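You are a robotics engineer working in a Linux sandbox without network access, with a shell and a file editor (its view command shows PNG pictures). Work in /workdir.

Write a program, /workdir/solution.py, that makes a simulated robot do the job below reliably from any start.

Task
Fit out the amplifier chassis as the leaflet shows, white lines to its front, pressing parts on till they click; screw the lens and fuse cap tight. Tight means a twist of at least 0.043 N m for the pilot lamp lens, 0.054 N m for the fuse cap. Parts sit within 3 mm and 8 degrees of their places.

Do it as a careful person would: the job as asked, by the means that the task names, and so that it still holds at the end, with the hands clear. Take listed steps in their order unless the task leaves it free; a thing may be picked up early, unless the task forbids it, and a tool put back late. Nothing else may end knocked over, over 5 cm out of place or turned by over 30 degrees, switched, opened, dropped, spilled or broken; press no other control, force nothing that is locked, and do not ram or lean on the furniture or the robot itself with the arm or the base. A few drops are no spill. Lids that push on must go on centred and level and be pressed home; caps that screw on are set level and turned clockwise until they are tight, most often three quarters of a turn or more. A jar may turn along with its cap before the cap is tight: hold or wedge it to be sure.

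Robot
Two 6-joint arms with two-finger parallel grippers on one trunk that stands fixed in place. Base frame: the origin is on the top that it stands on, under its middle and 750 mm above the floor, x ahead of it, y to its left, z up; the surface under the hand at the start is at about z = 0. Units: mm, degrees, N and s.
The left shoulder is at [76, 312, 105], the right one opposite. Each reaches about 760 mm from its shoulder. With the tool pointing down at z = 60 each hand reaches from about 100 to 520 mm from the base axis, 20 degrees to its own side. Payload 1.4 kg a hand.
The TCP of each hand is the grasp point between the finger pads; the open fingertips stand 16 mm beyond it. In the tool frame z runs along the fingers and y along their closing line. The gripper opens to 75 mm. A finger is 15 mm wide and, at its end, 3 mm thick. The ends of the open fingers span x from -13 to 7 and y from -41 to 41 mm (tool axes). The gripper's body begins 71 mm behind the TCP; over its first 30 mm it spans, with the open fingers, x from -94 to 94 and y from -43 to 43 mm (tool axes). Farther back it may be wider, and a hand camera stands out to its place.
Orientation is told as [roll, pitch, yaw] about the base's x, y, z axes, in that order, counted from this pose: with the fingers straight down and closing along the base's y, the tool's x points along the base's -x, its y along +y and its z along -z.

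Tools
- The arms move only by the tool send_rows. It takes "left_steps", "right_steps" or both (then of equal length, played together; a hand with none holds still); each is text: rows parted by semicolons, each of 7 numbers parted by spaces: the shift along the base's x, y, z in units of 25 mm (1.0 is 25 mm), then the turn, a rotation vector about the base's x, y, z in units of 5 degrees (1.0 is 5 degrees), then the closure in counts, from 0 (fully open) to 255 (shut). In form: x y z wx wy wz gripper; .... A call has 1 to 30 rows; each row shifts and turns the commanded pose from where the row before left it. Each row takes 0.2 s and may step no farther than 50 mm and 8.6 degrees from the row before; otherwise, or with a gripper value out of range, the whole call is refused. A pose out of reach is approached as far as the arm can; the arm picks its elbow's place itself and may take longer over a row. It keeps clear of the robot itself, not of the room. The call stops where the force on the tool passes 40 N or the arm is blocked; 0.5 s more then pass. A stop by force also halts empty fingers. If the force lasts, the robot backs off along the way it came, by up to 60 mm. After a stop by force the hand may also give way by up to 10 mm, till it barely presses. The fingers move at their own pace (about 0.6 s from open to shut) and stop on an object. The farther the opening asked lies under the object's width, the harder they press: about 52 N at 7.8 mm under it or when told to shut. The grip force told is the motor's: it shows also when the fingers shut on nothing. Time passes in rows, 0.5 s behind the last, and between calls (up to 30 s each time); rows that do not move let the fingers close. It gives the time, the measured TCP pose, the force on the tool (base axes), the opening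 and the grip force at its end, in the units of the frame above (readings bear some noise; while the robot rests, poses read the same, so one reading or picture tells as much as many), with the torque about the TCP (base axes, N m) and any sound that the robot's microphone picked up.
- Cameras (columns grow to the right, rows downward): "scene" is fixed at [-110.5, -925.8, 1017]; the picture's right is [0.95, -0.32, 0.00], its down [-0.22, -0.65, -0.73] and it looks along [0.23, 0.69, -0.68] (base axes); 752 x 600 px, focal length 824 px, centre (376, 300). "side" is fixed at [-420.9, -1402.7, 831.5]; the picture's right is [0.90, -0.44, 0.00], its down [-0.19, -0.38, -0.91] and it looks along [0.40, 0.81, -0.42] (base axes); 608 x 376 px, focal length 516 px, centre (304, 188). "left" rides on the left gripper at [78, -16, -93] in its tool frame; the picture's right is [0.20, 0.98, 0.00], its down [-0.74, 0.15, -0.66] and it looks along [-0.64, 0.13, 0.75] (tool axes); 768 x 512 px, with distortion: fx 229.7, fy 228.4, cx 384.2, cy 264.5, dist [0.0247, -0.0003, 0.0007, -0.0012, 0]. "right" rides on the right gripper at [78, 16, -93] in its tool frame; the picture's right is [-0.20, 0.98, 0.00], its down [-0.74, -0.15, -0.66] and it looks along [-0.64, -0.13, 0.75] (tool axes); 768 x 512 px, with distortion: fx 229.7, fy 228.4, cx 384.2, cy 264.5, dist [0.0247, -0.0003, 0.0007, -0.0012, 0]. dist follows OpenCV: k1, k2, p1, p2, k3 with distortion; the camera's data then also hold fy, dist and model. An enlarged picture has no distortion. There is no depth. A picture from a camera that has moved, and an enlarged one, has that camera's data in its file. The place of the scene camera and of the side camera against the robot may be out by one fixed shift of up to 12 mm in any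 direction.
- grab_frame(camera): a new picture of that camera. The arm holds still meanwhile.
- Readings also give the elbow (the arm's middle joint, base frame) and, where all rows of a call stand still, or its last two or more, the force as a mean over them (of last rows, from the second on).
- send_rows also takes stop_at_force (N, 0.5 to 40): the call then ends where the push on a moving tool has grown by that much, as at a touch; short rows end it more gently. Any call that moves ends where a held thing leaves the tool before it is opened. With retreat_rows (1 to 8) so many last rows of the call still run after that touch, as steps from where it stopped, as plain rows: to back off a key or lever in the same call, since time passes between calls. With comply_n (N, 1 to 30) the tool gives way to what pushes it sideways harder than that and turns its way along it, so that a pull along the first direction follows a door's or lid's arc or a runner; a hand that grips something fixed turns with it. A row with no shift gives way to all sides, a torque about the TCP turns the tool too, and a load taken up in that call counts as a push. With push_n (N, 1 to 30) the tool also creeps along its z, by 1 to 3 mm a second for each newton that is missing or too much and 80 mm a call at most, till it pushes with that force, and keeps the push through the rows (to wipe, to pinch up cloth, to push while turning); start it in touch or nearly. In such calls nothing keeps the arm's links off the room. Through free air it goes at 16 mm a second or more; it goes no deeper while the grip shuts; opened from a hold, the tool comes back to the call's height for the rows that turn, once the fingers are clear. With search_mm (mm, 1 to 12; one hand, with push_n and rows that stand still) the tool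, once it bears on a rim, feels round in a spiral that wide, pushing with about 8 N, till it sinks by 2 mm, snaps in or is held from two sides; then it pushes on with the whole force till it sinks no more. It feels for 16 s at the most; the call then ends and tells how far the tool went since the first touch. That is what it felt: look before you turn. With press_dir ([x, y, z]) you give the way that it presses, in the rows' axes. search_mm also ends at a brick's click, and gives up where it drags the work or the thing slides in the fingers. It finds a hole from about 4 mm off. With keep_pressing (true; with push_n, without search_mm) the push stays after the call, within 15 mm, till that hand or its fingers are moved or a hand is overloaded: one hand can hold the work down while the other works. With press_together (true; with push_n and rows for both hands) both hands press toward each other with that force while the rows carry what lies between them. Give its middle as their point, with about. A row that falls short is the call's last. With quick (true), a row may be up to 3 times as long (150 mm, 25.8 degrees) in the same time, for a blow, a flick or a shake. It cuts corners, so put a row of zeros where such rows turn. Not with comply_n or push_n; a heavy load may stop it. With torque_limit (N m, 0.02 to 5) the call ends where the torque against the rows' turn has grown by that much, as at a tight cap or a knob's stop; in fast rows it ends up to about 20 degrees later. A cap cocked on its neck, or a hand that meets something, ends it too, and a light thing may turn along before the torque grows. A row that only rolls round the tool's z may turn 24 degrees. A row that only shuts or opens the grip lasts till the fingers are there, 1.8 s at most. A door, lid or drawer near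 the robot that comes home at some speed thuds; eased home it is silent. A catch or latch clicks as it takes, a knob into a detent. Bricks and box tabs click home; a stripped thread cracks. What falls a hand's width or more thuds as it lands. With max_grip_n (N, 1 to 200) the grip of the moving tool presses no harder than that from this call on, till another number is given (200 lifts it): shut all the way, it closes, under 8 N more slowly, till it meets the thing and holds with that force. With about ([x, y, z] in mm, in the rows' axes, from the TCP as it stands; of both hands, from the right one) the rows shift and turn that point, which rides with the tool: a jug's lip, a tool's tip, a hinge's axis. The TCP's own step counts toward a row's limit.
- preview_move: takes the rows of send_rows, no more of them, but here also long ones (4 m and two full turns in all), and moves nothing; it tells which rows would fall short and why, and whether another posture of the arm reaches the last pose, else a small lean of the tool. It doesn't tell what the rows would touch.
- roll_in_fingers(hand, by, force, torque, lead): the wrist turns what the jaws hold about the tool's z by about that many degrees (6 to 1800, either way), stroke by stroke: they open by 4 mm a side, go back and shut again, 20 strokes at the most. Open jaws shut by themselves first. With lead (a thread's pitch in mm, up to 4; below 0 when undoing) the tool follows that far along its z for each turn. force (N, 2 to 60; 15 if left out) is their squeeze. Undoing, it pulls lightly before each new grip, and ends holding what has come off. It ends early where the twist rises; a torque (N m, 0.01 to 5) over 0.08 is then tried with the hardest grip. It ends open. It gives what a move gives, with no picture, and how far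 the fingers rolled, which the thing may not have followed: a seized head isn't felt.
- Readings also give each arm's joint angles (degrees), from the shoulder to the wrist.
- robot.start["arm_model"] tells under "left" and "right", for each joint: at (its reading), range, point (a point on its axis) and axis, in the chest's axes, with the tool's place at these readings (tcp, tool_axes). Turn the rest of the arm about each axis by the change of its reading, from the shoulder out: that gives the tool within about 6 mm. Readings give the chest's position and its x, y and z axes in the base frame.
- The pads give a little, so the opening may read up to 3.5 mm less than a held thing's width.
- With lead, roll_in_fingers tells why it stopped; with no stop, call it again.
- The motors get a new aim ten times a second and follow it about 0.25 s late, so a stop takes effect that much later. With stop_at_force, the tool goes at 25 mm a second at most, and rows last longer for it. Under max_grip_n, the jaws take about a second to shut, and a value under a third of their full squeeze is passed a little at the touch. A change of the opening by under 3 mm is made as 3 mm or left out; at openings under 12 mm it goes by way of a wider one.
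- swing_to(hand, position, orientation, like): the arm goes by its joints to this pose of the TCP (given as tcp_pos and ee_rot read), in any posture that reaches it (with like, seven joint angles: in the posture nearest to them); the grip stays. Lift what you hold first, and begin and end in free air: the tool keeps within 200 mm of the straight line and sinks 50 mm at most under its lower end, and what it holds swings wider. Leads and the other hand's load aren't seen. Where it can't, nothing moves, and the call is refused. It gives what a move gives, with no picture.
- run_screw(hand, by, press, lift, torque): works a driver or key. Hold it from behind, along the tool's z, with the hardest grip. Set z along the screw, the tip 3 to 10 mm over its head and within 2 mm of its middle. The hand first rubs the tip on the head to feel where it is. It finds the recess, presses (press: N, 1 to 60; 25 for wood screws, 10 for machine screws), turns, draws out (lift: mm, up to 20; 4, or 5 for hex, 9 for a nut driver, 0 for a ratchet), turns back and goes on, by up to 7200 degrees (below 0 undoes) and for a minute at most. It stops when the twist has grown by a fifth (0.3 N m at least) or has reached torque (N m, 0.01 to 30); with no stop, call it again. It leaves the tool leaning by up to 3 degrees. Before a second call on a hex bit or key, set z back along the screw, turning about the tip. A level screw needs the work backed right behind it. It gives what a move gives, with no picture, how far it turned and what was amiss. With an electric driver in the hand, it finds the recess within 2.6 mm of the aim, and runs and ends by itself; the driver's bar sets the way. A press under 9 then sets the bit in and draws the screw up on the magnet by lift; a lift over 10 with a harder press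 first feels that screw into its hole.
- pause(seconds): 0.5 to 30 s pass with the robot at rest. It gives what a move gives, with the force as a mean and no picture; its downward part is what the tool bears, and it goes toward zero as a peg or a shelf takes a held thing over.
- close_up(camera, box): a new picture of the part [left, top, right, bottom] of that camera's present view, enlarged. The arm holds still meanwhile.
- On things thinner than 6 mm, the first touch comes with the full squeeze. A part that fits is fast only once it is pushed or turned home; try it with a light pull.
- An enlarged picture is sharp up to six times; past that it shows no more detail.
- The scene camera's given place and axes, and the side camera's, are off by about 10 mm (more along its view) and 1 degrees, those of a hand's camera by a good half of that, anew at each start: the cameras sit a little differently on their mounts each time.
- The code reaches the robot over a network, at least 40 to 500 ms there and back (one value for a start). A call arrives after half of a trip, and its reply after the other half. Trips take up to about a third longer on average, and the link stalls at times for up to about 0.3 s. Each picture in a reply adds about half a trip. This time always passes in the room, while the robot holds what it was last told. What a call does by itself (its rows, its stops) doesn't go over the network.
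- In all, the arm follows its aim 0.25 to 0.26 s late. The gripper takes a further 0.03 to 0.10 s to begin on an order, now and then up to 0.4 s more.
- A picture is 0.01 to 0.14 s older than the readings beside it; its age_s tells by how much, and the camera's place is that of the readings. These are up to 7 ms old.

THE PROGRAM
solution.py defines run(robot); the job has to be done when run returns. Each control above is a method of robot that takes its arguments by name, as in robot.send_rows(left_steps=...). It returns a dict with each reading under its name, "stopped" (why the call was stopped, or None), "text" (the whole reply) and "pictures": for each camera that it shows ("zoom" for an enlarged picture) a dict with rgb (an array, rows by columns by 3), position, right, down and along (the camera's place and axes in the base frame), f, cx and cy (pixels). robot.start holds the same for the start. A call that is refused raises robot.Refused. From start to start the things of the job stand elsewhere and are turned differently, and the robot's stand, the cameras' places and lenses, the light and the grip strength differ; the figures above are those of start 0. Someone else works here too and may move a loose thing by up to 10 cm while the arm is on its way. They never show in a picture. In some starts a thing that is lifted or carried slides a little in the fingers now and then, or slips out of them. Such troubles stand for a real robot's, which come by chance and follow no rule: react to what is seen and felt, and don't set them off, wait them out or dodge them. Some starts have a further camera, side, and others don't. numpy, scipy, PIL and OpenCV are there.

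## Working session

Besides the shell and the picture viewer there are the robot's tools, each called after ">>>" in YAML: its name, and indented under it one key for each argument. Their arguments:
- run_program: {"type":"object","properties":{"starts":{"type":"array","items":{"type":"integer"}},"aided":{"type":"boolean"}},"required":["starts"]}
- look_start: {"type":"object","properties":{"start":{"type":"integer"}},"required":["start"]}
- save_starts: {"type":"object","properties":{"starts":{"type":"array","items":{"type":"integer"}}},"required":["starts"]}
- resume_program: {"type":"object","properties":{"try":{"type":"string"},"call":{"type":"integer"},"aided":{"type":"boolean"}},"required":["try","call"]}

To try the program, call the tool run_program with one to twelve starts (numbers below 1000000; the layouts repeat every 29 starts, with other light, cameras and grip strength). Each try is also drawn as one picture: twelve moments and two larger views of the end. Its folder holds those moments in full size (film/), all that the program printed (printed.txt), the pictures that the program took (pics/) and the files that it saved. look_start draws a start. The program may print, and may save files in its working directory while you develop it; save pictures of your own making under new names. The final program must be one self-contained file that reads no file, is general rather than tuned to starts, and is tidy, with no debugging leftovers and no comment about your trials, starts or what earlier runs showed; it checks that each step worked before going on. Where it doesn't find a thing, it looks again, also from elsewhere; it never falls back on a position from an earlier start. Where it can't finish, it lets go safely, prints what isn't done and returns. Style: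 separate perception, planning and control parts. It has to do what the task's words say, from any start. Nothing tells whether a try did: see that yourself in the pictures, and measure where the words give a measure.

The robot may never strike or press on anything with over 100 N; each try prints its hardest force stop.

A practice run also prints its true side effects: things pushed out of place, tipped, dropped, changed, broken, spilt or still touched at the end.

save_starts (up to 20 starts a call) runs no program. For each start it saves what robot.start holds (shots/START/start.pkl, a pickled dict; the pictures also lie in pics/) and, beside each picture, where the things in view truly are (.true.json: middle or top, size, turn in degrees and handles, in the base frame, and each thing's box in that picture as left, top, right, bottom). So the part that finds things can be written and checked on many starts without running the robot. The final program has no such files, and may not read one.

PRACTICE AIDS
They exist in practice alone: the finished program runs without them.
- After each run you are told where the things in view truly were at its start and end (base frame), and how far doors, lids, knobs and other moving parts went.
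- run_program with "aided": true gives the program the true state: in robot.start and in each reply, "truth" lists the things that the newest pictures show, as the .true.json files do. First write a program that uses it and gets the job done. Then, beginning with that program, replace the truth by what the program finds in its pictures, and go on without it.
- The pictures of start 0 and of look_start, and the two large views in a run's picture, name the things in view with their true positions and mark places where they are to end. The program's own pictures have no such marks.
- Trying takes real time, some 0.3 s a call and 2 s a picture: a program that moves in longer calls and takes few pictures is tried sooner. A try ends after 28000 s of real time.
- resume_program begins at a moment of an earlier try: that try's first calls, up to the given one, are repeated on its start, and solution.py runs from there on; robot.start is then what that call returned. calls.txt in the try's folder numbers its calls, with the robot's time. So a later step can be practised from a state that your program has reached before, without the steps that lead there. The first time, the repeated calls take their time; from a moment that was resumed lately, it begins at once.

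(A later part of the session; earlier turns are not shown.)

View /workdir/runs/027_start159/film.png

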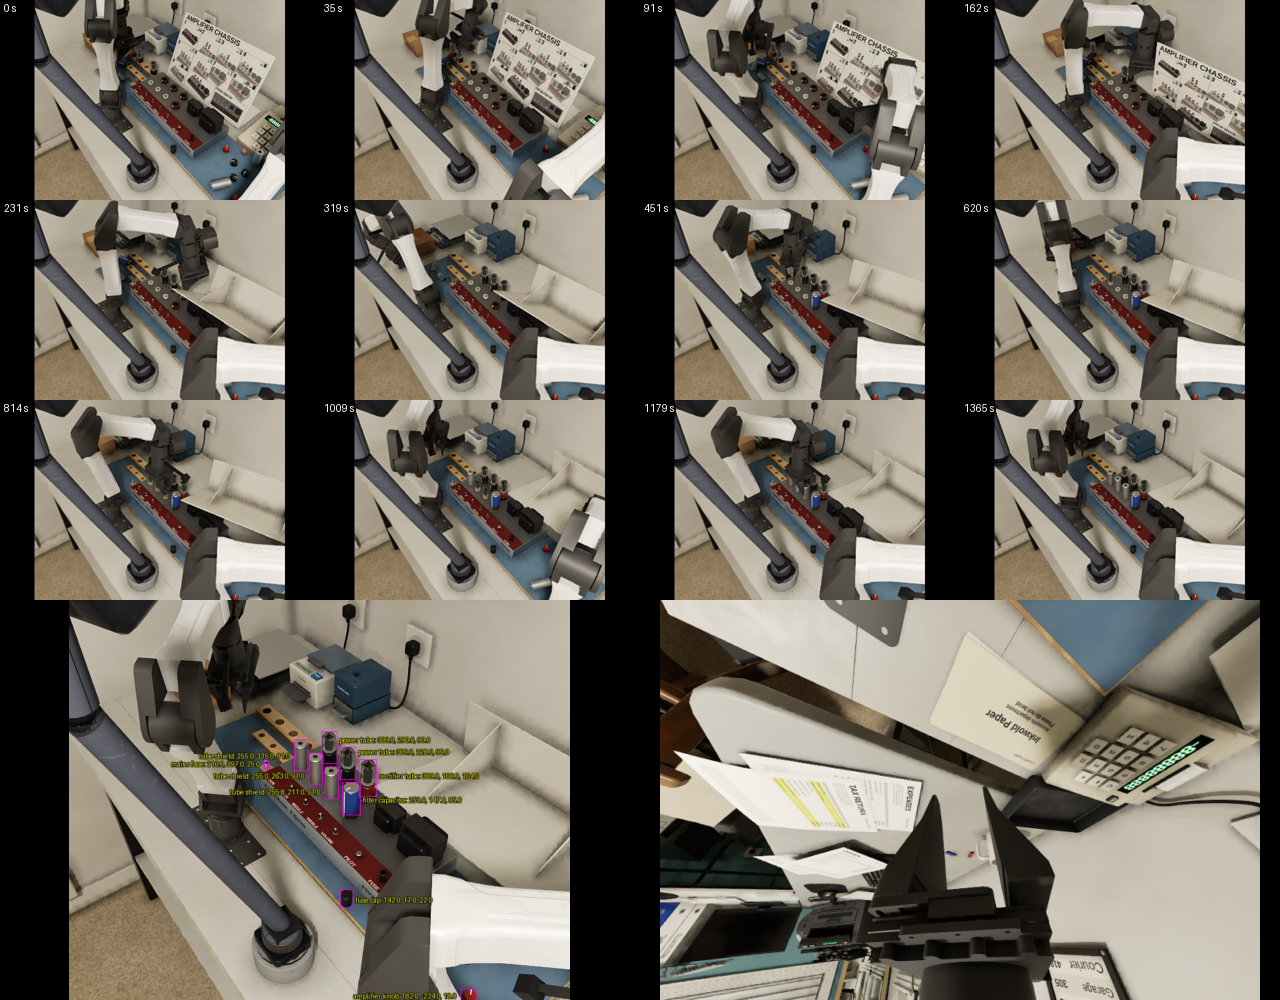

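```bash
cd /workdir; wc -l src/*.py exp/h.py
```

```text
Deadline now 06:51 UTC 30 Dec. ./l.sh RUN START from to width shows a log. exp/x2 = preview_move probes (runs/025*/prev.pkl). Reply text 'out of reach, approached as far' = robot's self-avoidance
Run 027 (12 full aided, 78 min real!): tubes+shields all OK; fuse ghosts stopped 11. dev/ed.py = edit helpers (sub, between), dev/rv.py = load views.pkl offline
   210 src/a1_geometry.py
   140 src/a2_bench.py
   136 src/a3_parts.py
    72 src/b_view.py
   367 src/c_register.py
   199 src/d_scan.py
   267 src/e_find.py
   188 src/f_paths.py
   282 src/g_moves.py
   206 src/h_arm.py
   206 src/i_cell.py
   345 src/j_job.py
   145 exp/h.py
  2763 total
```

```bash
cd /workdir; cat src/a1_geometry.py src/a2_bench.py src/a3_parts.py
```

```text
import functools
import itertools
import math
import re

import cv2
import numpy as np
from scipy import ndimage
from scipy.spatial.transform import Rotation

# ======================================================================================
# Geometry. Lengths are in mm, angles in degrees; a pose is a 4 x 4 matrix.
# ======================================================================================

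EX, EY, EZ = np.eye(3)
TOOL_DOWN = np.diag([-1.0, 1.0, -1.0])


def vec(*values):
    return np.array(values, float)


def unit(v):
    v = np.asarray(v, float)
    return v / (np.linalg.norm(v, axis=-1, keepdims=True) + 1e-12)


def norm(v):
    return float(np.linalg.norm(v))


def cross(a, b):
    return vec(a[1] * b[2] - a[2] * b[1], a[2] * b[0] - a[0] * b[2], a[0] * b[1] - a[1] * b[0])


def wrap(angle):
    return (angle + 180.0) % 360.0 - 180.0


def heading(v):
    return math.degrees(math.atan2(v[1], v[0]))


def level(angle):
    """The horizontal unit vector with this heading."""
    return vec(math.cos(math.radians(angle)), math.sin(math.radians(angle)), 0.0)


def angle_between(a, b):
    return math.degrees(math.acos(np.clip(unit(a) @ unit(b), -1.0, 1.0)))


def rot(rotation_vector):
    return cv2.Rodrigues(np.radians(np.asarray(rotation_vector, float)))[0]


def rotvec(R):
    return Rotation.from_matrix(R[:3, :3]).as_rotvec(degrees=True)


def align(a, b):
    """The smallest rotation that takes direction a to direction b."""
    axis = cross(unit(a), unit(b))
    return rot(unit(axis) * angle_between(a, b))


def pose(R=np.eye(3), p=(0.0, 0.0, 0.0)):
    T = np.eye(4)
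    T[:3, :3], T[:3, 3] = R, p
    return T


def inv(T):
    return pose(T[:3, :3].T, -T[:3, :3].T @ T[:3, 3])


def apply(T, points):
    return np.asarray(points, float) @ T[:3, :3].T + T[:3, 3]


def shifted(T, shift):
    return pose(T[:3, :3], T[:3, 3] + shift)


def turned(T, rotation_vector, about):
    R = rot(rotation_vector)
    return pose(R @ T[:3, :3], about + R @ (T[:3, 3] - about))


def blend(A, B, share):
    R = rot(share * rotvec(B[:3, :3] @ A[:3, :3].T)) @ A[:3, :3]
    return pose(R, A[:3, 3] + share * (B[:3, 3] - A[:3, 3]))


def pose_gap(A, B):
    """The distance and the angle between two poses."""
    return norm(A[:3, 3] - B[:3, 3]), norm(rotvec(A[:3, :3] @ B[:3, :3].T))


def frame_on_axis(axis, front=EX):
    """A rotation whose z is the axis and whose x lies toward front."""
    z = unit(axis)
    if abs(z @ unit(front)) > 0.99:
        front = EY if abs(z[1]) < 0.9 else EZ
    y = unit(cross(z, front))
    return np.column_stack([cross(y, z), y, z])


# ======================================================================================
# Arm kinematics. The joints are swing, shoulder, elbow, wrist pitch, wrist yaw and roll,
# all with the right arm's signs and with the wrist yaw counted from straight.
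# ======================================================================================


class Kinematics:
    SHOULDER_OUT = 20.0
    UPPER_ARM = 264.0
    FOREARM = 252.24
    FOREARM_BEND = 13.76
    WRIST = 74.0
    INWARD_SWING = 86.0  # farther in, the forearm meets the mast
    HAND = vec(44.0, 0.0, 166.3)
    HAND_WEIGHT_AT = vec(-35.0, 0.0, -95.0)
    STIFFNESS = vec(80, 80, 80, 10, 10, 10)  # N m a radian

    def __init__(self, model, chest):
        self.sign = model["axis"][0][2]
        self.sign_of_side = 1 if model["point"][0][1] > 0 else -1
        self.base = vec(*model["point"][0][:2], 0.0) + vec(0.0, 0.0, chest[2])
        ends = np.array([self.from_reading([r[k] for r in model["range"]]) for k in (0, 1)])
        self.low, self.high = ends.min(0), ends.max(0)
        self.low[2] = self.FOREARM_BEND + 10
        (self.low if self.sign_of_side > 0 else self.high)[0] = -self.sign_of_side * self.INWARD_SWING

    def from_reading(self, a):
        s = self.sign
        return vec(s * a[0], a[1], a[3], a[4], s * (a[5] - 90.0), s * a[6])

    def chain(self, q):
        """The shoulder, elbow, wrist and hand root as points, and the tool's pose."""
        out = level(q[0])
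        side = vec(-out[1], out[0], 0.0)

        def way(pitch):
            return out * math.sin(math.radians(pitch)) + EZ * math.cos(math.radians(pitch))

        shoulder = self.base + self.SHOULDER_OUT * out
        elbow = shoulder + self.UPPER_ARM * way(q[1])
        wrist = elbow + self.FOREARM * way(q[1] + q[2] - self.FOREARM_BEND)
        z = way(q[1] + q[2] + q[3])
        root = wrist + self.WRIST * z
        R = np.column_stack([cross(side, z), side, z]) @ rot(EX * q[4]) @ rot(EZ * q[5])
        return np.array([shoulder, elbow, wrist, root]), pose(R, root + R @ self.HAND)

    def forward(self, q):
        return self.chain(q)[1]

    def levers(self, q, point):
        """The lever that an upward force at a point of the tool has about each joint."""
        (shoulder, elbow, wrist, root), T = self.chain(q)
        side = level(q[0] + 90.0)
        axes = np.array([EZ, side, side, side, cross(side, unit(root - wrist)), T[:3, 2]])
        arms = apply(T, point) - np.array([shoulder, shoulder, elbow, wrist, root, root])
        return arms[:, 1] * axes[:, 0] - arms[:, 0] * axes[:, 1]

    def loads(self, q):
        """How hard the hand's weight turns each joint, as its lever in units of 100 mm."""
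        return -self.levers(q, self.HAND_WEIGHT_AT) / 100.0

    def pressing(self, q, point, force):
        """The joints to aim for, so that a point of the tool that is stopped at q presses straight down."""
        return q - np.degrees(force * self.levers(q, point) / 1000.0 / self.STIFFNESS)

    def inverse(self, T):
        """The joints for one tool pose or many, whatever their limits; not a number out of reach."""
        x, y, z = np.moveaxis(T[..., :3, 3] - T[..., :3, :3] @ self.HAND - self.base, -1, 0)
        swing = np.arctan2(y, x)
        cos, sin = np.cos(swing)[..., None], np.sin(swing)[..., None]
        out, side, up = T[..., 0, :3] * cos + T[..., 1, :3] * sin, T[..., 1, :3] * cos - T[..., 0, :3] * sin, T[..., 2, :3]
        yaw = -np.arcsin(np.clip(side[..., 2], -1, 1))
        pitch = np.arctan2(out[..., 2], up[..., 2]) % (2 * math.pi)
        r = np.hypot(x, y) - self.WRIST * np.sin(pitch) - self.SHOULDER_OUT
        h = z - self.WRIST * np.cos(pitch)
        a, b = self.UPPER_ARM, self.FOREARM
        c = (r * r + h * h - a * a - b * b) / (2 * a * b)
        bend = np.arccos(np.where(np.abs(c) > 0.99, np.nan, c))
        shoulder = np.arctan2(r, h) - np.arctan2(b * np.sin(bend), a + b * c)
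        elbow = bend + math.radians(self.FOREARM_BEND)
        across = out * np.cos(pitch)[..., None] - up * np.sin(pitch)[..., None]
        roll = np.arctan2(-across[..., 1], across[..., 0])
        return np.degrees(np.stack([swing, shoulder, elbow, pitch - shoulder - elbow, yaw, roll], -1))

    def folding_margin(self, q):
        """About how much farther the arm can fold before its hand or its camera meets the upper arm."""
        _, _, elbow, pitch, yaw, roll = np.moveaxis(np.radians(q), -1, 0)
        x, y, z = self.HAND + (75, -18 * self.sign_of_side, -118)
        x, y = x * np.cos(roll) - y * np.sin(roll), x * np.sin(roll) + y * np.cos(roll)
        y, z = y * np.cos(yaw) - z * np.sin(yaw), y * np.sin(yaw) + z * np.cos(yaw)
        camera = self.FOREARM * np.exp(1j * (elbow - math.radians(self.FOREARM_BEND))) + (self.WRIST + z + 1j * x) * np.exp(1j * (elbow + pitch))
        apart = np.sqrt(np.maximum(camera.real, 0) ** 2 + camera.imag ** 2 + y * y)
        return np.minimum(190 - np.degrees(elbow + 0.72 * pitch), (apart - 62) / 3.5)

    def margin(self, q):
        """How far the joints stay from their limits."""
        return np.nan_to_num(np.minimum(np.minimum(q - self.low, self.high - q).min(-1), self.folding_margin(q)), nan=-99.0)


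def pose_from_reading(position, roll_pitch_yaw):
    R = Rotation.from_euler("xyz", roll_pitch_yaw, degrees=True).as_matrix()
    return pose(R @ TOOL_DOWN, position)


# ======================================================================================
# The workplace. All places are in the bench frame: its origin is on the table under the
# middle of the chassis, x points to the chassis's back, y to its left and z up. Where the
# bench stands against the robot is found anew at each start.
# ======================================================================================

MAT_TOP, CHASSIS_TOP = 9.0, 59.0
MAT = (-125.0, 92.0, -456.0, 456.0)
CHASSIS = (-85.0, 85.0, -200.0, 200.0)
STRIP = (-83.4, -37.6, -197.0, 197.0)
BIG_RACK, BIG_RACK_TOP = (52.0, 92.0, 228.0, 449.0), 24.6
SMALL_RACK, SMALL_RACK_TOP = (-4.8, 27.2, 232.0, 372.0), 21.2
BIG_HOLES = [vec(72.1, 251.0 + 58.0 * i, BIG_RACK_TOP) for i in range(4)]
SMALL_HOLES = [vec(11.2, 252.0 + 50.0 * i, SMALL_RACK_TOP) for i in range(3)]
FUSE_STAND = vec(-42.4, 247.4, 21.0)
OCTAL_SOCKETS = [vec(51, 140, 73), vec(51, 78, 73), vec(51, 16, 73), vec(-5, -4, 73)]
NOVAL_SOCKETS = [vec(-3, 165, 67.2), vec(-3, 113, 67.2), vec(-3, 61, 67.2)]
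SHAFTS = [vec(-59, 165 - 48 * i, 72) for i in range(5)]
PILOT_STUD = vec(-59, -95, 68)
FUSE_HOLDER = vec(-59, -160, 79)


class Solid:
    """A box or, if round, a cylinder along its z; T is the pose of its middle."""

    def __init__(self, T, half, round=False, material="other"):
        self.T, self.half, self.round, self.material = T, vec(*half), round, material


def block(outline, top, bottom=-50.0, material="other"):
    x0, x1, y0, y1 = outline
    middle = ((x0 + x1) / 2, (y0 + y1) / 2, (top + bottom) / 2)
    return Solid(pose(p=middle), ((x1 - x0) / 2, (y1 - y0) / 2, (top - bottom) / 2), False, material)


def rod(a, b, radius):
    return Solid(pose(frame_on_axis(b - a), (a + b) / 2), (radius, radius, norm(b - a) / 2), True)


def post(top, radius):
    return rod(top * (1, 1, 0), top, radius)


def floors():
    """The table, and the board with the mat on it."""
    return [block((-900, 900, -1200, 1200), 0.0, material="table"), block(MAT, MAT_TOP, material="mat"),
            block(np.add(MAT, (-3, 3, -3, 3)), MAT_TOP - 1.5, material="wood")]


def fixtures():
    solids = [block(CHASSIS, CHASSIS_TOP, material="steel"), block(STRIP, CHASSIS_TOP + 0.3, material="strip"),
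              block(BIG_RACK, BIG_RACK_TOP, material="wood"), block(SMALL_RACK, SMALL_RACK_TOP, material="wood"),
              block(FUSE_STAND[[0, 0, 1, 1]] + (-12, 12, -12, 12), FUSE_STAND[2], material="wood"),
              block((14, 72, -100, -40), 110.0), block((5, 80, -192, -110), 128.0),
              post(PILOT_STUD, 6.0), post(FUSE_HOLDER, 6.7)]
    solids += [post(p, 16.3) for p in OCTAL_SOCKETS] + [post(p, 10.6) for p in NOVAL_SOCKETS]
    return solids + [post(p, 3.2) for p in SHAFTS]


def fixture_balls():
    """Balls (x, y, z, radius) that cover the round fixtures, which could be taken for parts."""
    posts = [solid for solid in fixtures() if solid.round]
    return np.array([(*s.T[:2, 3], z, s.half[0] + 1) for s in posts for z in np.linspace(CHASSIS_TOP + 3, 2 * s.half[2], 3)])


def furniture():
    leaflet = Solid(pose(rot(EY * 20), (150, 0, 0)) @ pose(p=(30, 0, 150)), (30, 210, 170))
    return [leaflet,
            block((141, 190, 395, 475), 40.0, 33.0), block((186, 330, 374, 491), 90.0),  # label printer, its tray
            block((205, 330, 268, 348), 120.0),  # stapler
            block((56, 122, 527, 720), 28.0), block((118, 330, 527, 720), 52.0),  # scale
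            block((-74, 40, 544, 700), 80.0),  # carton
            block((100, 215, -402, -227), 42.0), block((215, 330, -402, -227), 70.0),  # calculator
            block((118, 330, -700, -445), 32.0),  # tray
            block((330, 500, -900, 900), 900.0)]  # wall


class Room:
    """A set of solids that tells distances and lines of sight."""

    def __init__(self, solids):
        self.solids = list(solids)
        self.into = np.array([inv(s.T) for s in self.solids])
        self.R = self.into[:, :3, :3].transpose(2, 1, 0).reshape(3, -1)
        self.p = self.into[:, :3, 3].T
        self.half = np.array([s.half for s in self.solids]).T
        self.round = np.array([s.round for s in self.solids])

    def _local(self, points):
        return (points @ self.R).reshape(len(points), 3, -1) + self.p

    @staticmethod
    def _distance(local, half, round):
        """Signed distances of points, given in their solids' own axes along the second dimension."""
        c = np.abs(local)
        x = np.where(round, np.hypot(c[:, 0], c[:, 1]), c[:, 0]) - half[0]
        y = np.where(round, x, c[:, 1] - half[1])
        z = c[:, 2] - half[2]
        outside = np.maximum(x, 0) ** 2 + np.maximum(y, 0) ** 2 * ~round + np.maximum(z, 0) ** 2
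        return np.sqrt(outside) + np.minimum(np.maximum(np.maximum(x, y), z), 0)

    def distances(self, points):
        """The signed distance of each point (rows) from each solid (columns)."""
        return self._distance(self._local(points), self.half, self.round)

    def least_distance(self, poses, groups, enough):
        """For each pose of a body made of groups of balls, its distance from the room, if less than enough."""
        middles = groups[..., :3].mean(1)
        sizes = (np.linalg.norm(groups[..., :3] - middles[:, None], axis=-1) + groups[..., 3]).max(1)
        least = np.full(len(poses), float(enough))
        for first in range(0, len(poses), 200):
            T = poses[first:first + 200]
            rough = self.distances((middles @ T[:, :3, :3].transpose(0, 2, 1) + T[:, None, :3, 3]).reshape(-1, 3))
            n, group, solid = np.nonzero(rough.reshape(len(T), len(groups), -1) < sizes[:, None] + enough)
            into = self.into[solid] @ T[n]
            local = into[:, :3, :3] @ groups[group, :, :3].transpose(0, 2, 1) + into[:, :3, 3:]
            fine = self._distance(local, self.half[:, solid, None], self.round[solid, None]) - groups[group, :, 3]
            np.minimum.at(least, first + n, fine.min(1))
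        return least

    def _entries(self, starts, ways, shrink):
        """Where along each way (rows) it enters each solid (columns), taken as a box; infinite if it does not."""
        a = self._local(starts).astype(np.float32)
        d = (ways @ self.R).reshape(len(ways), 3, -1).astype(np.float32) + 1e-9
        half = np.maximum(self.half - shrink, 0.1).astype(np.float32)
        half[:2] *= np.where(self.round, 0.9, 1.0)
        t0, t1 = (-half - a) / d, (half - a) / d
        enter, leave = np.minimum(t0, t1).max(1), np.maximum(t0, t1).min(1)
        return np.where((enter < leave) & (leave > 0), enter, np.inf)

    def hides(self, eye, points):
        """Whether a solid stands between the eye and each point."""
        return self._entries(points, eye - points, 1.0).min(1) < 1

    def cast(self, start, ways):
        """Which solid each ray from a point meets first, and how far along its way."""
        entries = np.concatenate([self._entries(start[None], ways[i:i + 2000], 0.0) for i in range(0, len(ways), 2000)])
        return entries.argmin(1), entries.min(1)


# ======================================================================================
# The parts. Each is round about its own z, which starts at its foot; its x points to its
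# white line, if it has one.
# ======================================================================================


class Kind:
    """outline: (height, radius, material) corners from the middle of the foot round to the middle of the top.

    glass: the clear bulb's ends and radius.
    line: the white line's stretches, each with two ends as (height, radius), a width and a contrast."""

    def __init__(self, name, count, outline, glass=None, line=()):
        self.name, self.count, self.outline, self.glass, self.line = name, count, outline, glass, line
        self.length = outline[-1][0]
        self.radius = max([r for _, r, _ in outline] + [glass[2] if glass else 0.0])
        self.droop = (self.radius - glass[2]) / (glass[1] - glass[0]) if glass else 0.0  # the slope of its axis as it lies
        self.pins = max([(0.0, 0.0)] + [(h, r) for h, r, material in outline if material == "pins"])

    def girth(self, heights):
        """The radius that fingers would meet at these heights."""
        steps = [h + 1e-3 * i for i, (h, _, _) in enumerate(self.outline)]
        radii = np.interp(heights, steps, [r for _, r, _ in self.outline], 0, 0)
        if self.glass:
            radii = np.where((heights > self.glass[0]) & (heights < self.glass[1]), self.glass[2], radii)
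        return radii


def octal_tube(name, count, base, top):
    outline = [(0, 9.5, "pins"), (12, 9.5, "pins"), (12, 16, base), (32.5, 16, base), (32.5, 8.5, base),
               (36, 8.5, "anode"), (36, 13.1, "mica"), (37, 13.1, "mica"), (37, 8.5, "mica"), (top - 13.4, 8.5, "anode"),
               (top - 8, 8.5, "mica"), (top - 8, 14.2, "mirror"), (top - 4, 12, "mirror"), (top, 0, "mirror")]
    return Kind(name, count, outline, (32.5, top - 8, 14.2), [((15, 16.2), (28, 16.2), 2.6, 1.0)])


def knob(name, count, colour):
    outline = [(0, 3.3, "hole"), (0, 11.7, colour), (2.5, 11.7, colour), (2.5, 9.4, colour), (16.6, 9.4, colour),
               (18.6, 8.5, colour), (18.6, 0, colour)]
    return Kind(name, count, outline, line=[((18.8, 3), (18.8, 8.5), 2.0, 1.0), ((6, 9.6), (16, 9.6), 2.0, 1.0)])


POWER = octal_tube("power tube", 2, "black", 77)
RECTIFIER = octal_tube("rectifier", 1, "red", 87)
CAPACITOR = Kind("capacitor", 1, [(0, 9.5, "pins"), (12, 9.5, "pins"), (12, 16.2, "black"), (66, 16.2, "blue"),
                                  (66, 14.6, "blue"), (68, 14.6, "metal"), (68, 0, "metal")],
                 line=[((18, 16.3), (61, 16.3), 2.6, 1.3), ((68.2, 6), (68.2, 12), 2.6, 0.15)])
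PREAMP = Kind("preamp tube", 3, [(0, 6, "pins"), (7.5, 6, "pins"), (11.5, 6.2, "anode"), (11.5, 9.4, "mica"),
                                 (12.5, 9.4, "mica"), (12.5, 6.2, "mica"), (43, 6.2, "anode"), (48.5, 6.2, "mica"),
                                 (48.5, 10.2, "mirror"), (53, 8.7, "mirror"), (56, 0, "mirror")], (7.5, 48.5, 10.2))
SHIELD = Kind("shield", 3, [(0, 13.1, "black"), (61.5, 13.1, "steel"), (63, 12.9, "metal"),
                            (63, 4.5, "metal"), (63, 0, "hole")])
FUSE = Kind("fuse", 1, [(0, 3.1, "metal"), (7, 3.1, "steel"), (25, 3, "mica"), (32, 3.1, "steel"), (32, 0, "metal")])
LENS = Kind("pilot lamp lens", 1, [(0, 9.6, "mirror"), (8, 9.6, "mirror"), (8, 7.6, "metal"), (12.2, 6.4, "amber"),
                                   (15, 4, "amber"), (15, 0, "amber")])
CAP = Kind("fuse cap", 1, [(0, 10.4, "black"), (25, 10.4, "black"), (25, 0, "black")])
BLACK_KNOB = knob("black knob", 3, "black")
RED_KNOB = knob("red knob", 2, "red")
KINDS = [POWER, RECTIFIER, CAPACITOR, PREAMP, SHIELD, FUSE, LENS, CAP, BLACK_KNOB, RED_KNOB]


class Part:
    """A part at a pose. line_seen: its x truly points to its white line, rather than to where that is likely."""

    def __init__(self, kind, T, score=0.0):
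        self.kind, self.T, self.score = kind, T, score
        self.line_seen, self.line_hidden, self.fitted = False, False, False
        self.history = []  # the poses that it has been taken from

    @property
    def axis(self):
        return self.T[:3, 2]

    @property
    def tilt(self):
        return angle_between(self.axis, EZ)

    def at(self, height):
        return self.T[:3, 3] + height * self.axis

    @property
    def middle(self):
        return self.at(self.kind.length / 2)

    def bands(self):
        pins, radius = self.kind.pins
        return [(0.0, pins, radius)] * (pins > 0) + [(pins, self.kind.length, self.kind.radius)]

    def solids(self):
        return [rod(self.at(low), self.at(high), radius) for low, high, radius in self.bands()]

    def balls(self):
        """Balls (x, y, z, radius) that roughly fill the part."""
        balls = []
        for low, high, radius in self.bands():
            r = min(radius, (high - low) / 2)
            rim = [(radius - r) * self.T[:3, :3] @ level(a) for a in range(0, 360, 60 if r < radius else 360)]
            for z in np.linspace(low + 0.7 * r, high - 0.7 * r, math.ceil((high - low) / (1.2 * r))):
                balls += [(*(self.at(z) + out), r) for out in rim]
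        return np.array(balls)


def placed(kind, middle, axis, front=EX, score=0.0):
    return Part(kind, pose(frame_on_axis(axis, front), middle - unit(axis) * kind.length / 2), score)


# ======================================================================================
# The job, in the leaflet's order
# ======================================================================================


class Seat:
    """Where a part goes. The heights are those of the part's foot: clear of everything, on each rim
    that it has to slip past, and home. It is then pressed, screwed (by this lead a turn) or just left."""

    def __init__(self, name, kind, place, clear, rims, home, pressed=False, lead=0.0):
        self.name, self.kind, self.place = name, kind, place * (1, 1, 0)
        self.clear, self.rims, self.home, self.pressed, self.lead = clear, rims, home, pressed, lead

    def pose(self, height):
        """The part's pose at a height, with its white line to the front."""
        return pose(rot(180 * EZ), self.place + height * EZ)


def leaflet():
    octal = zip(("first power socket", "second power socket", "rectifier socket", "capacitor socket"),
                (POWER, POWER, RECTIFIER, CAPACITOR), OCTAL_SOCKETS)
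    knobs = (RED_KNOB, BLACK_KNOB, BLACK_KNOB, BLACK_KNOB, RED_KNOB)
    return ([Seat(name, kind, place, 73, [73], 61, pressed=True) for name, kind, place in octal]
            + [Seat(f"preamp socket {i + 1}", PREAMP, p, 67.2, [67.2], 60, pressed=True) for i, p in enumerate(NOVAL_SOCKETS)]
            + [Seat(f"preamp tube {i + 1}", SHIELD, p, 116, [112, 67.2], 59.5, pressed=True) for i, p in enumerate(NOVAL_SOCKETS)]
            + [Seat("fuse holder", FUSE, FUSE_HOLDER, 79, [79], 61),
               Seat("pilot lamp", LENS, PILOT_STUD, 68, [68], 59.5, lead=1.0),
               Seat("fuse holder", CAP, FUSE_HOLDER, 91, [79], 70.5, lead=1.5)]
            + [Seat(f"shaft {i + 1}", kind, p, 72, [72], 61, pressed=True) for i, (kind, p) in enumerate(zip(knobs, SHAFTS))])
```

```bash
cd /workdir; cat src/b_view.py src/d_scan.py
```

```text
# ======================================================================================
# Perception: pictures
# ======================================================================================


class View:
    """A picture with its lens and the pose T of its camera."""

    def __init__(self, picture, T=None):
        self.rgb = np.ascontiguousarray(picture["rgb"], np.uint8)
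        self.past_fingers = EZ
        self.height, self.width = self.rgb.shape[:2]
        self.f = vec(picture["f"], picture.get("fy", picture["f"]))
        self.centre = vec(picture["cx"], picture["cy"])
        self.dist = np.asarray(picture.get("dist", np.zeros(5)), float)
        axes = np.column_stack([picture["right"], picture["down"], picture["along"]])
        self.T = pose(Rotation.from_matrix(axes).as_matrix(), picture["position"]) if T is None else T

    @property
    def eye(self):
        return self.T[:3, 3]

    def blurred(self, sigma=0.7):
        return cv2.GaussianBlur(self.rgb.astype(np.float32), (0, 0), sigma)

    def _distort(self, n):
        if not self.dist.any():
            return n
        k1, k2, p1, p2 = self.dist[:4]
        x, y = n[..., 0], n[..., 1]
        r2 = np.minimum(x * x + y * y, 9.0)
        radial = 1 + k1 * r2 + k2 * r2 * r2
        return np.stack([x * radial + 2 * p1 * x * y + p2 * (r2 + 2 * x * x),
                         y * radial + 2 * p2 * x * y + p1 * (r2 + 2 * y * y)], -1)

    def project(self, points, T=None):
        T = self.T if T is None else T
        return self.pixels_of((np.asarray(points, float) - T[:3, 3]) @ T[:3, :3])

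    def pixels_of(self, c):
        """The pixels of points given in the camera's own axes."""
        return self._distort(c[..., :2] / np.maximum(c[..., 2:], 1e-3)) * self.f + self.centre

    def shows(self, points, border=2):
        """Whether the points lie in the picture, and clear of the hand's own fingers."""
        c = (np.asarray(points, float) - self.eye) @ self.T[:3, :3]
        return self.inside(self.pixels_of(c), border) & (c[..., 2] > 20) & (c @ self.past_fingers > 0)

    def rays(self, pixels):
        wanted = (np.asarray(pixels, float) - self.centre) / self.f
        n = wanted.copy()
        for _ in range(6):
            n += wanted - self._distort(n)
        return unit(np.concatenate([n, np.ones_like(n[..., :1])], -1)) @ self.T[:3, :3].T

    def on_plane(self, pixels, z):
        d = self.rays(pixels)
        return self.eye + d * ((z - self.eye[2]) / np.minimum(d[..., 2:], -1e-3))

    def inside(self, pixels, border=2):
        x, y = pixels[..., 0], pixels[..., 1]
        return (x > border) & (y > border) & (x < self.width - 1 - border) & (y < self.height - 1 - border)

    @staticmethod
    def sample(pixels, image):
        flat = np.clip(np.asarray(pixels).reshape(-1, 2), -9999, 9999).astype(np.float32) - 0.5
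        rows = -(-len(flat) // 4096)
        grid = np.resize(flat, (rows, 4096, 2)) if rows > 1 else flat[None]
        got = cv2.remap(image, grid, None, cv2.INTER_LINEAR, borderMode=cv2.BORDER_REPLICATE)
        return got.reshape((-1,) + image.shape[2:])[:len(flat)].reshape(pixels.shape[:-1] + image.shape[2:])


# ======================================================================================
# Perception: how well a part in a given pose explains a picture
# ======================================================================================

# Mean and spread of warmth (log red/blue), greenness and log brightness; then the share of
# places where what lies behind or round it shows instead.
COLOURS = {
    "mat": ((-0.33, 0.04, 4.3), (0.09, 0.04, 0.7), 0), "table": ((0.16, 0.03, 4.8), (0.11, 0.04, 0.65), 0),
    "wood": ((0.62, 0.08, 4.4), (0.2, 0.05, 0.7), 0), "strip": ((0.9, -0.4, 3.8), (0.3, 0.15, 0.6), 0),
    "steel": ((0.05, 0.02, 4.6), (0.13, 0.04, 0.65), 0.3), "metal": ((0.1, 0.02, 4.9), (0.12, 0.04, 0.5), 0.1),
    "black": ((0.12, 0.02, 3.4), (0.11, 0.05, 0.4), 0.03), "hole": ((0.0, 0.02, 3.1), (0.2, 0.05, 0.5), 0.2),
    "anode": ((0.06, 0.02, 4.3), (0.11, 0.04, 0.4), 0.05), "mica": ((0.12, 0.02, 4.8), (0.13, 0.04, 0.45), 0.2),
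    "mirror": ((0.1, 0.02, 4.3), (0.25, 0.05, 0.7), 0.4), "pins": ((0.1, 0.02, 4.2), (0.15, 0.05, 0.6), 0.4),
    "red": ((1.25, -0.55, 3.9), (0.3, 0.16, 0.5), 0.02), "blue": ((-1.05, -0.2, 4.1), (0.3, 0.1, 0.55), 0.02),
    "amber": ((1.35, 0.08, 4.3), (0.35, 0.12, 0.5), 0.02)}
MATERIALS = list(COLOURS)


class Probes:
    """Points on a kind of part, in axes that turn with the viewer: x toward it, z along the part.

    Patches tell the colour that is to be expected, edges a line along their tangent. Their weights,
    area and length as seen, are tabled by the angle between the part's axis and the viewer."""

    STEP = 5.0

    def __init__(self, kind):
        self.heights = np.array([0.0] + [h + 1e-3 * i for i, (h, _, _) in enumerate(kind.outline)])
        self.radii = np.array([0.0] + [r for _, r, _ in kind.outline])
        angles = np.radians(np.arange(0, 181, self.STEP))
        self.ways = np.column_stack([np.sin(angles), 0 * angles, np.cos(angles)])
        patches, edges = [], []
        corners = [(0.0, 0.0, None)] + kind.outline
        for (h0, r0, _), (h1, r1, material) in zip(corners[:-1], corners[1:]):
            length = math.hypot(h1 - h0, r1 - r0)
            count = math.ceil(length / 7)
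            for t in (np.arange(count) + 0.5) / count:
                h, r = h0 + t * (h1 - h0), r0 + t * (r1 - r0)
                for u in map(level, range(18, 360, 36)):
                    normal = (u * (h1 - h0) - EZ * (r1 - r0)) / length
                    patches.append((r * u + h * EZ, normal, 0.63 * r * length / count, MATERIALS.index(material)))
            edges += self._sides(h0, r0, h1, r1, 1.0, (1, 0.5, 0) if material == "pins" else (1,))
            if r1 > 0 and (material != "pins") and length > 1.5:
                edges += self._rim(h1, r1, 1.0)
        if kind.glass:
            low, high, r = kind.glass
            edges += self._sides(low, r, high, r, 0.6, (1,)) + self._rim(low, r, 0.4)
        points, normals, areas, materials = map(np.array, zip(*patches))
        weights = np.maximum(self.ways @ normals.T, 0) * areas * self._visible(points)
        used = weights.max(0) > 1
        self.patches, self.patch_weights, self.materials = self._padded(points[used]), weights[:, used].astype(np.float32), materials[used]
        points, tangents, lengths = map(np.array, zip(*edges))
        weights = np.sqrt(1.0001 - (self.ways @ tangents.T) ** 2) * lengths * self._visible(points)
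        self.edges, self.edge_weights, self.tangents = self._padded(points), weights.astype(np.float32), tangents.astype(np.float32)

    @staticmethod
    def _padded(points):
        return np.column_stack([points, np.ones(len(points))]).astype(np.float32)

    @staticmethod
    def _rim(h, r, strength):
        count = 8 if r < 7 else 14
        return [(r * u + h * EZ, cross(EZ, u), strength * 2 * math.pi * r / count) for u in map(level, np.arange(count) * 360 / count)]

    @staticmethod
    def _sides(h0, r0, h1, r1, strength, shares):
        if h1 - h0 < 2 or r0 - r1 > h1 - h0:
            return []
        count = math.ceil((h1 - h0) / 6)
        outs = {(math.sqrt(1 - s * s), sign * s, 0) for s in shares for sign in (1, -1)}
        return [((r0 + t * (r1 - r0)) * vec(*u) + (h0 + t * (h1 - h0)) * EZ, unit((r1 - r0) * vec(*u) + (h1 - h0) * EZ), strength * (h1 - h0) / count)
                for t in (np.arange(count) + 0.5) / count for u in sorted(outs)]

    def _visible(self, points):
        steps = np.geomspace(0.6, 90, 50)[:, None, None]
        seen = []
        for way in self.ways:
            p = points + steps * way
            seen.append(np.all(np.hypot(p[..., 0], p[..., 1]) > np.interp(p[..., 2], self.heights, self.radii, -1, -1) - 0.3, 0))
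        return np.array(seen)


probes_of = functools.lru_cache(maxsize=None)(Probes)


def thin_edges(view):
    """One pixel wide edges, as the cosine and sine of twice their direction, fading where they are weak."""
    smooth = np.log(view.blurred(1.1) + 14.0)
    gx, gy = (cv2.Sobel(smooth, -1, dx, 1 - dx, scale=0.125) for dx in (1, 0))
    mean = np.full((1, 3), 1 / 3, np.float32)
    a, b = cv2.transform(gy * gy - gx * gx, mean), cv2.transform(-2 * gx * gy, mean)
    power = np.hypot(a, b) + 1e-9
    nx, ny = cv2.polarToCart(None, cv2.phase(-a, -b) / 2)
    x, y = np.meshgrid(np.arange(view.width, dtype=np.float32), np.arange(view.height, dtype=np.float32))
    beside = np.maximum(*[cv2.remap(power, x + s * nx, y + s * ny, cv2.INTER_LINEAR) for s in (1, -1)])
    strength = (power > beside) * np.clip(np.log(power / 0.012 ** 2) / 3.2, 0, 1) / power
    return a * strength, b * strength


class Scan:
    """A picture made ready for finding parts at about a distance, against the room that is known."""

    CELL = 4
    BLURS = (2.4, 1.0, 0.4)

    def __init__(self, view, room, distance):
        self.view, self.scale = view, view.f[0] / distance
        self.size = (view.width // self.CELL, view.height // self.CELL)
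        grid = (np.stack(np.meshgrid(*map(np.arange, self.size)), -1).reshape(-1, 2) + 0.5) * self.CELL
        solid, depth = (a.reshape(self.size[::-1]) for a in room.cast(view.eye, view.rays(grid)))
        self.behind = np.array([MATERIALS.index(s.material) if s.material in COLOURS else -1 for s in room.solids])[solid]
        self.depth = depth.astype(np.float32)
        self.free = np.pad(np.ones(np.subtract(self.size[::-1], 2), np.float32), 1)
        self.cover(view.hand, 0.8)
        self.colour_maps = self._colour_maps()
        self.edge_maps = self._edge_maps()

    def cover(self, balls, spare=0.0):
        """Leaves out what these balls (x, y, z, radius) hide."""
        view = self.view
        c = apply(inv(view.T), balls[:, :3])
        for centre, ahead, radius in zip(view.pixels_of(c), c, balls[:, 3]):
            if ahead[2] > 0.5 * norm(ahead) > radius:
                size = (radius + spare) * view.f[0] * norm(ahead) / ahead[2] ** 2
                cv2.circle(self.free, tuple(int(v) for v in centre / self.CELL), round(size / self.CELL), 0, -1)

    def _colour_maps(self):
        """For each material, how much better it explains each place than the room behind does."""
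        r, g, b = np.log(cv2.resize(self.view.rgb, self.size, interpolation=cv2.INTER_AREA).astype(np.float32) + 8).transpose(2, 0, 1)
        colour = np.stack([r - b, g - (r + b) / 2, (r + g + b) / 3], -1)
        mat = (self.behind == 0) & (self.free > 0) & (colour[..., 0] < -0.12)
        if mat.sum() > 500:
            colour[..., :2] -= np.clip(np.median(colour[mat], 0) - COLOURS["mat"][0], -0.12, 0.12)[:2]
        odds = np.array([(1 + np.sum(((colour - np.float32(mean)) / np.float32(spread)) ** 2, -1) / 5) ** -4 / np.prod(spread)
                         for mean, spread, _ in COLOURS.values()])
        room = np.take_along_axis(odds, np.maximum(self.behind, 0)[None], 0)[0]
        room = np.where(self.behind < 0, 0.5 * odds[MATERIALS.index("table")] + 0.3 * odds[MATERIALS.index("black")] + 6, room) + 0.5
        shares = np.float32([share for _, _, share in COLOURS.values()])[:, None, None]
        return (np.clip(np.log((1 - shares) * (odds + 0.5) / room + shares), -2.5, 2.5) * self.free).astype(np.float32).reshape(-1, self.size[0])

    def _edge_maps(self):
        free = cv2.resize(self.free, (self.view.width, self.view.height))
        a, b = thin_edges(self.view)
        thin, maps = cv2.merge([a * free, b * free]), []
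        for blur in self.BLURS:
            sigma = max(0.9, blur * self.scale)
            shrink = 2 ** int(min(2, math.log2(max(1, sigma / 1.2))))
            small = cv2.resize(thin, None, fx=1 / shrink, fy=1 / shrink, interpolation=cv2.INTER_AREA)
            field = cv2.GaussianBlur(small, (0, 0), sigma / shrink) * (2.5 * sigma)
            field /= np.maximum(1, np.hypot(field[..., :1], field[..., 1:]) ** 0.7)
            maps.append((shrink, field))
        return maps

    def _look(self, points, frames):
        """The pixels of probes, their own directions, and whether nothing known hides them."""
        c = points @ frames
        n = c[..., :2] / np.maximum(c[..., 2:], 5)
        pixels = n * np.float32(self.view.f) + np.float32(self.view.centre)
        cells = np.clip(pixels / self.CELL - 0.5, 0, np.float32(self.size) - 1)
        reach = c[..., 2] * np.sqrt(1 + n[..., 0] ** 2 + n[..., 1] ** 2)
        seen = cv2.remap(self.free, cells, None, cv2.INTER_NEAREST) * (cv2.remap(self.depth, cells, None, cv2.INTER_NEAREST) > reach - 6)
        return pixels, cells, n, seen

    def worth(self, spots):
        """How well the picture shows what is round each spot; zero if it does not."""
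        seen = self.whiteness(spots[:, None] + 25 * np.array([EX, -EX, EY, -EY, 0 * EX]))[1]
        return seen[:, 4] * seen.mean(1) ** 3 * unit(self.view.eye - spots)[:, 2] / np.linalg.norm(self.view.eye - spots, axis=1)

    def evidence(self, kind, middles, axes, sharpness):
        """For many poses of a part: how much the picture speaks for each, and the share of its surface
        and the length of its edges that are in sight."""
        probes, view = probes_of(kind), self.view
        toward = unit(view.eye - middles)
        row = np.rint(np.degrees(np.arccos(np.clip(np.sum(axes * toward, 1), -1, 1))) / probes.STEP).astype(int)
        side = unit(np.cross(axes, toward + 1e-6 * EX))
        frames = np.float32(np.stack([np.cross(side, axes), side, axes, middles - axes * kind.length / 2 - view.eye], 1) @ view.T[:3, :3])
        _, cells, _, seen = self._look(probes.patches, frames)
        cells[..., 1] += probes.materials * self.size[1]
        weights = probes.patch_weights[row]
        colours = np.sum(cv2.remap(self.colour_maps, cells, None, cv2.INTER_LINEAR) * seen * weights, 1)
        shown = np.sum(seen * weights, 1) / weights.sum(1)
        pixels, _, n, seen = self._look(probes.edges, frames)
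        t = probes.tangents @ frames[:, :3]
        dx, dy = t[..., 0] - n[..., 0] * t[..., 2], t[..., 1] - n[..., 1] * t[..., 2]
        shrink, field = self.edge_maps[sharpness]
        found = cv2.remap(field, pixels / shrink - 0.5, None, cv2.INTER_LINEAR)
        along = (found[..., 0] * (dx * dx - dy * dy) + found[..., 1] * 2 * dx * dy) / (dx * dx + dy * dy + 1e-6)
        lengths = seen * probes.edge_weights[row]
        lines = np.sum((along - (0.3, 0.22, 0.15)[sharpness]) * lengths, 1)
        return lines + (0.08, 0.06, 0.03)[sharpness] * colours, shown, lengths.sum(1)

    def whiteness(self, points):
        """The logarithm of the weakest colour at points, and whether they are in sight."""
        local = np.float32(apply(inv(self.view.T), points.reshape(len(points), -1, 3)))
        pixels, _, _, seen = self._look(local, np.eye(3, dtype=np.float32))
        white = np.log(self.view.sample(pixels, self.view.rgb).min(-1) + 10.0)
        return white.reshape(points.shape[:-1]), seen.reshape(points.shape[:-1])
```

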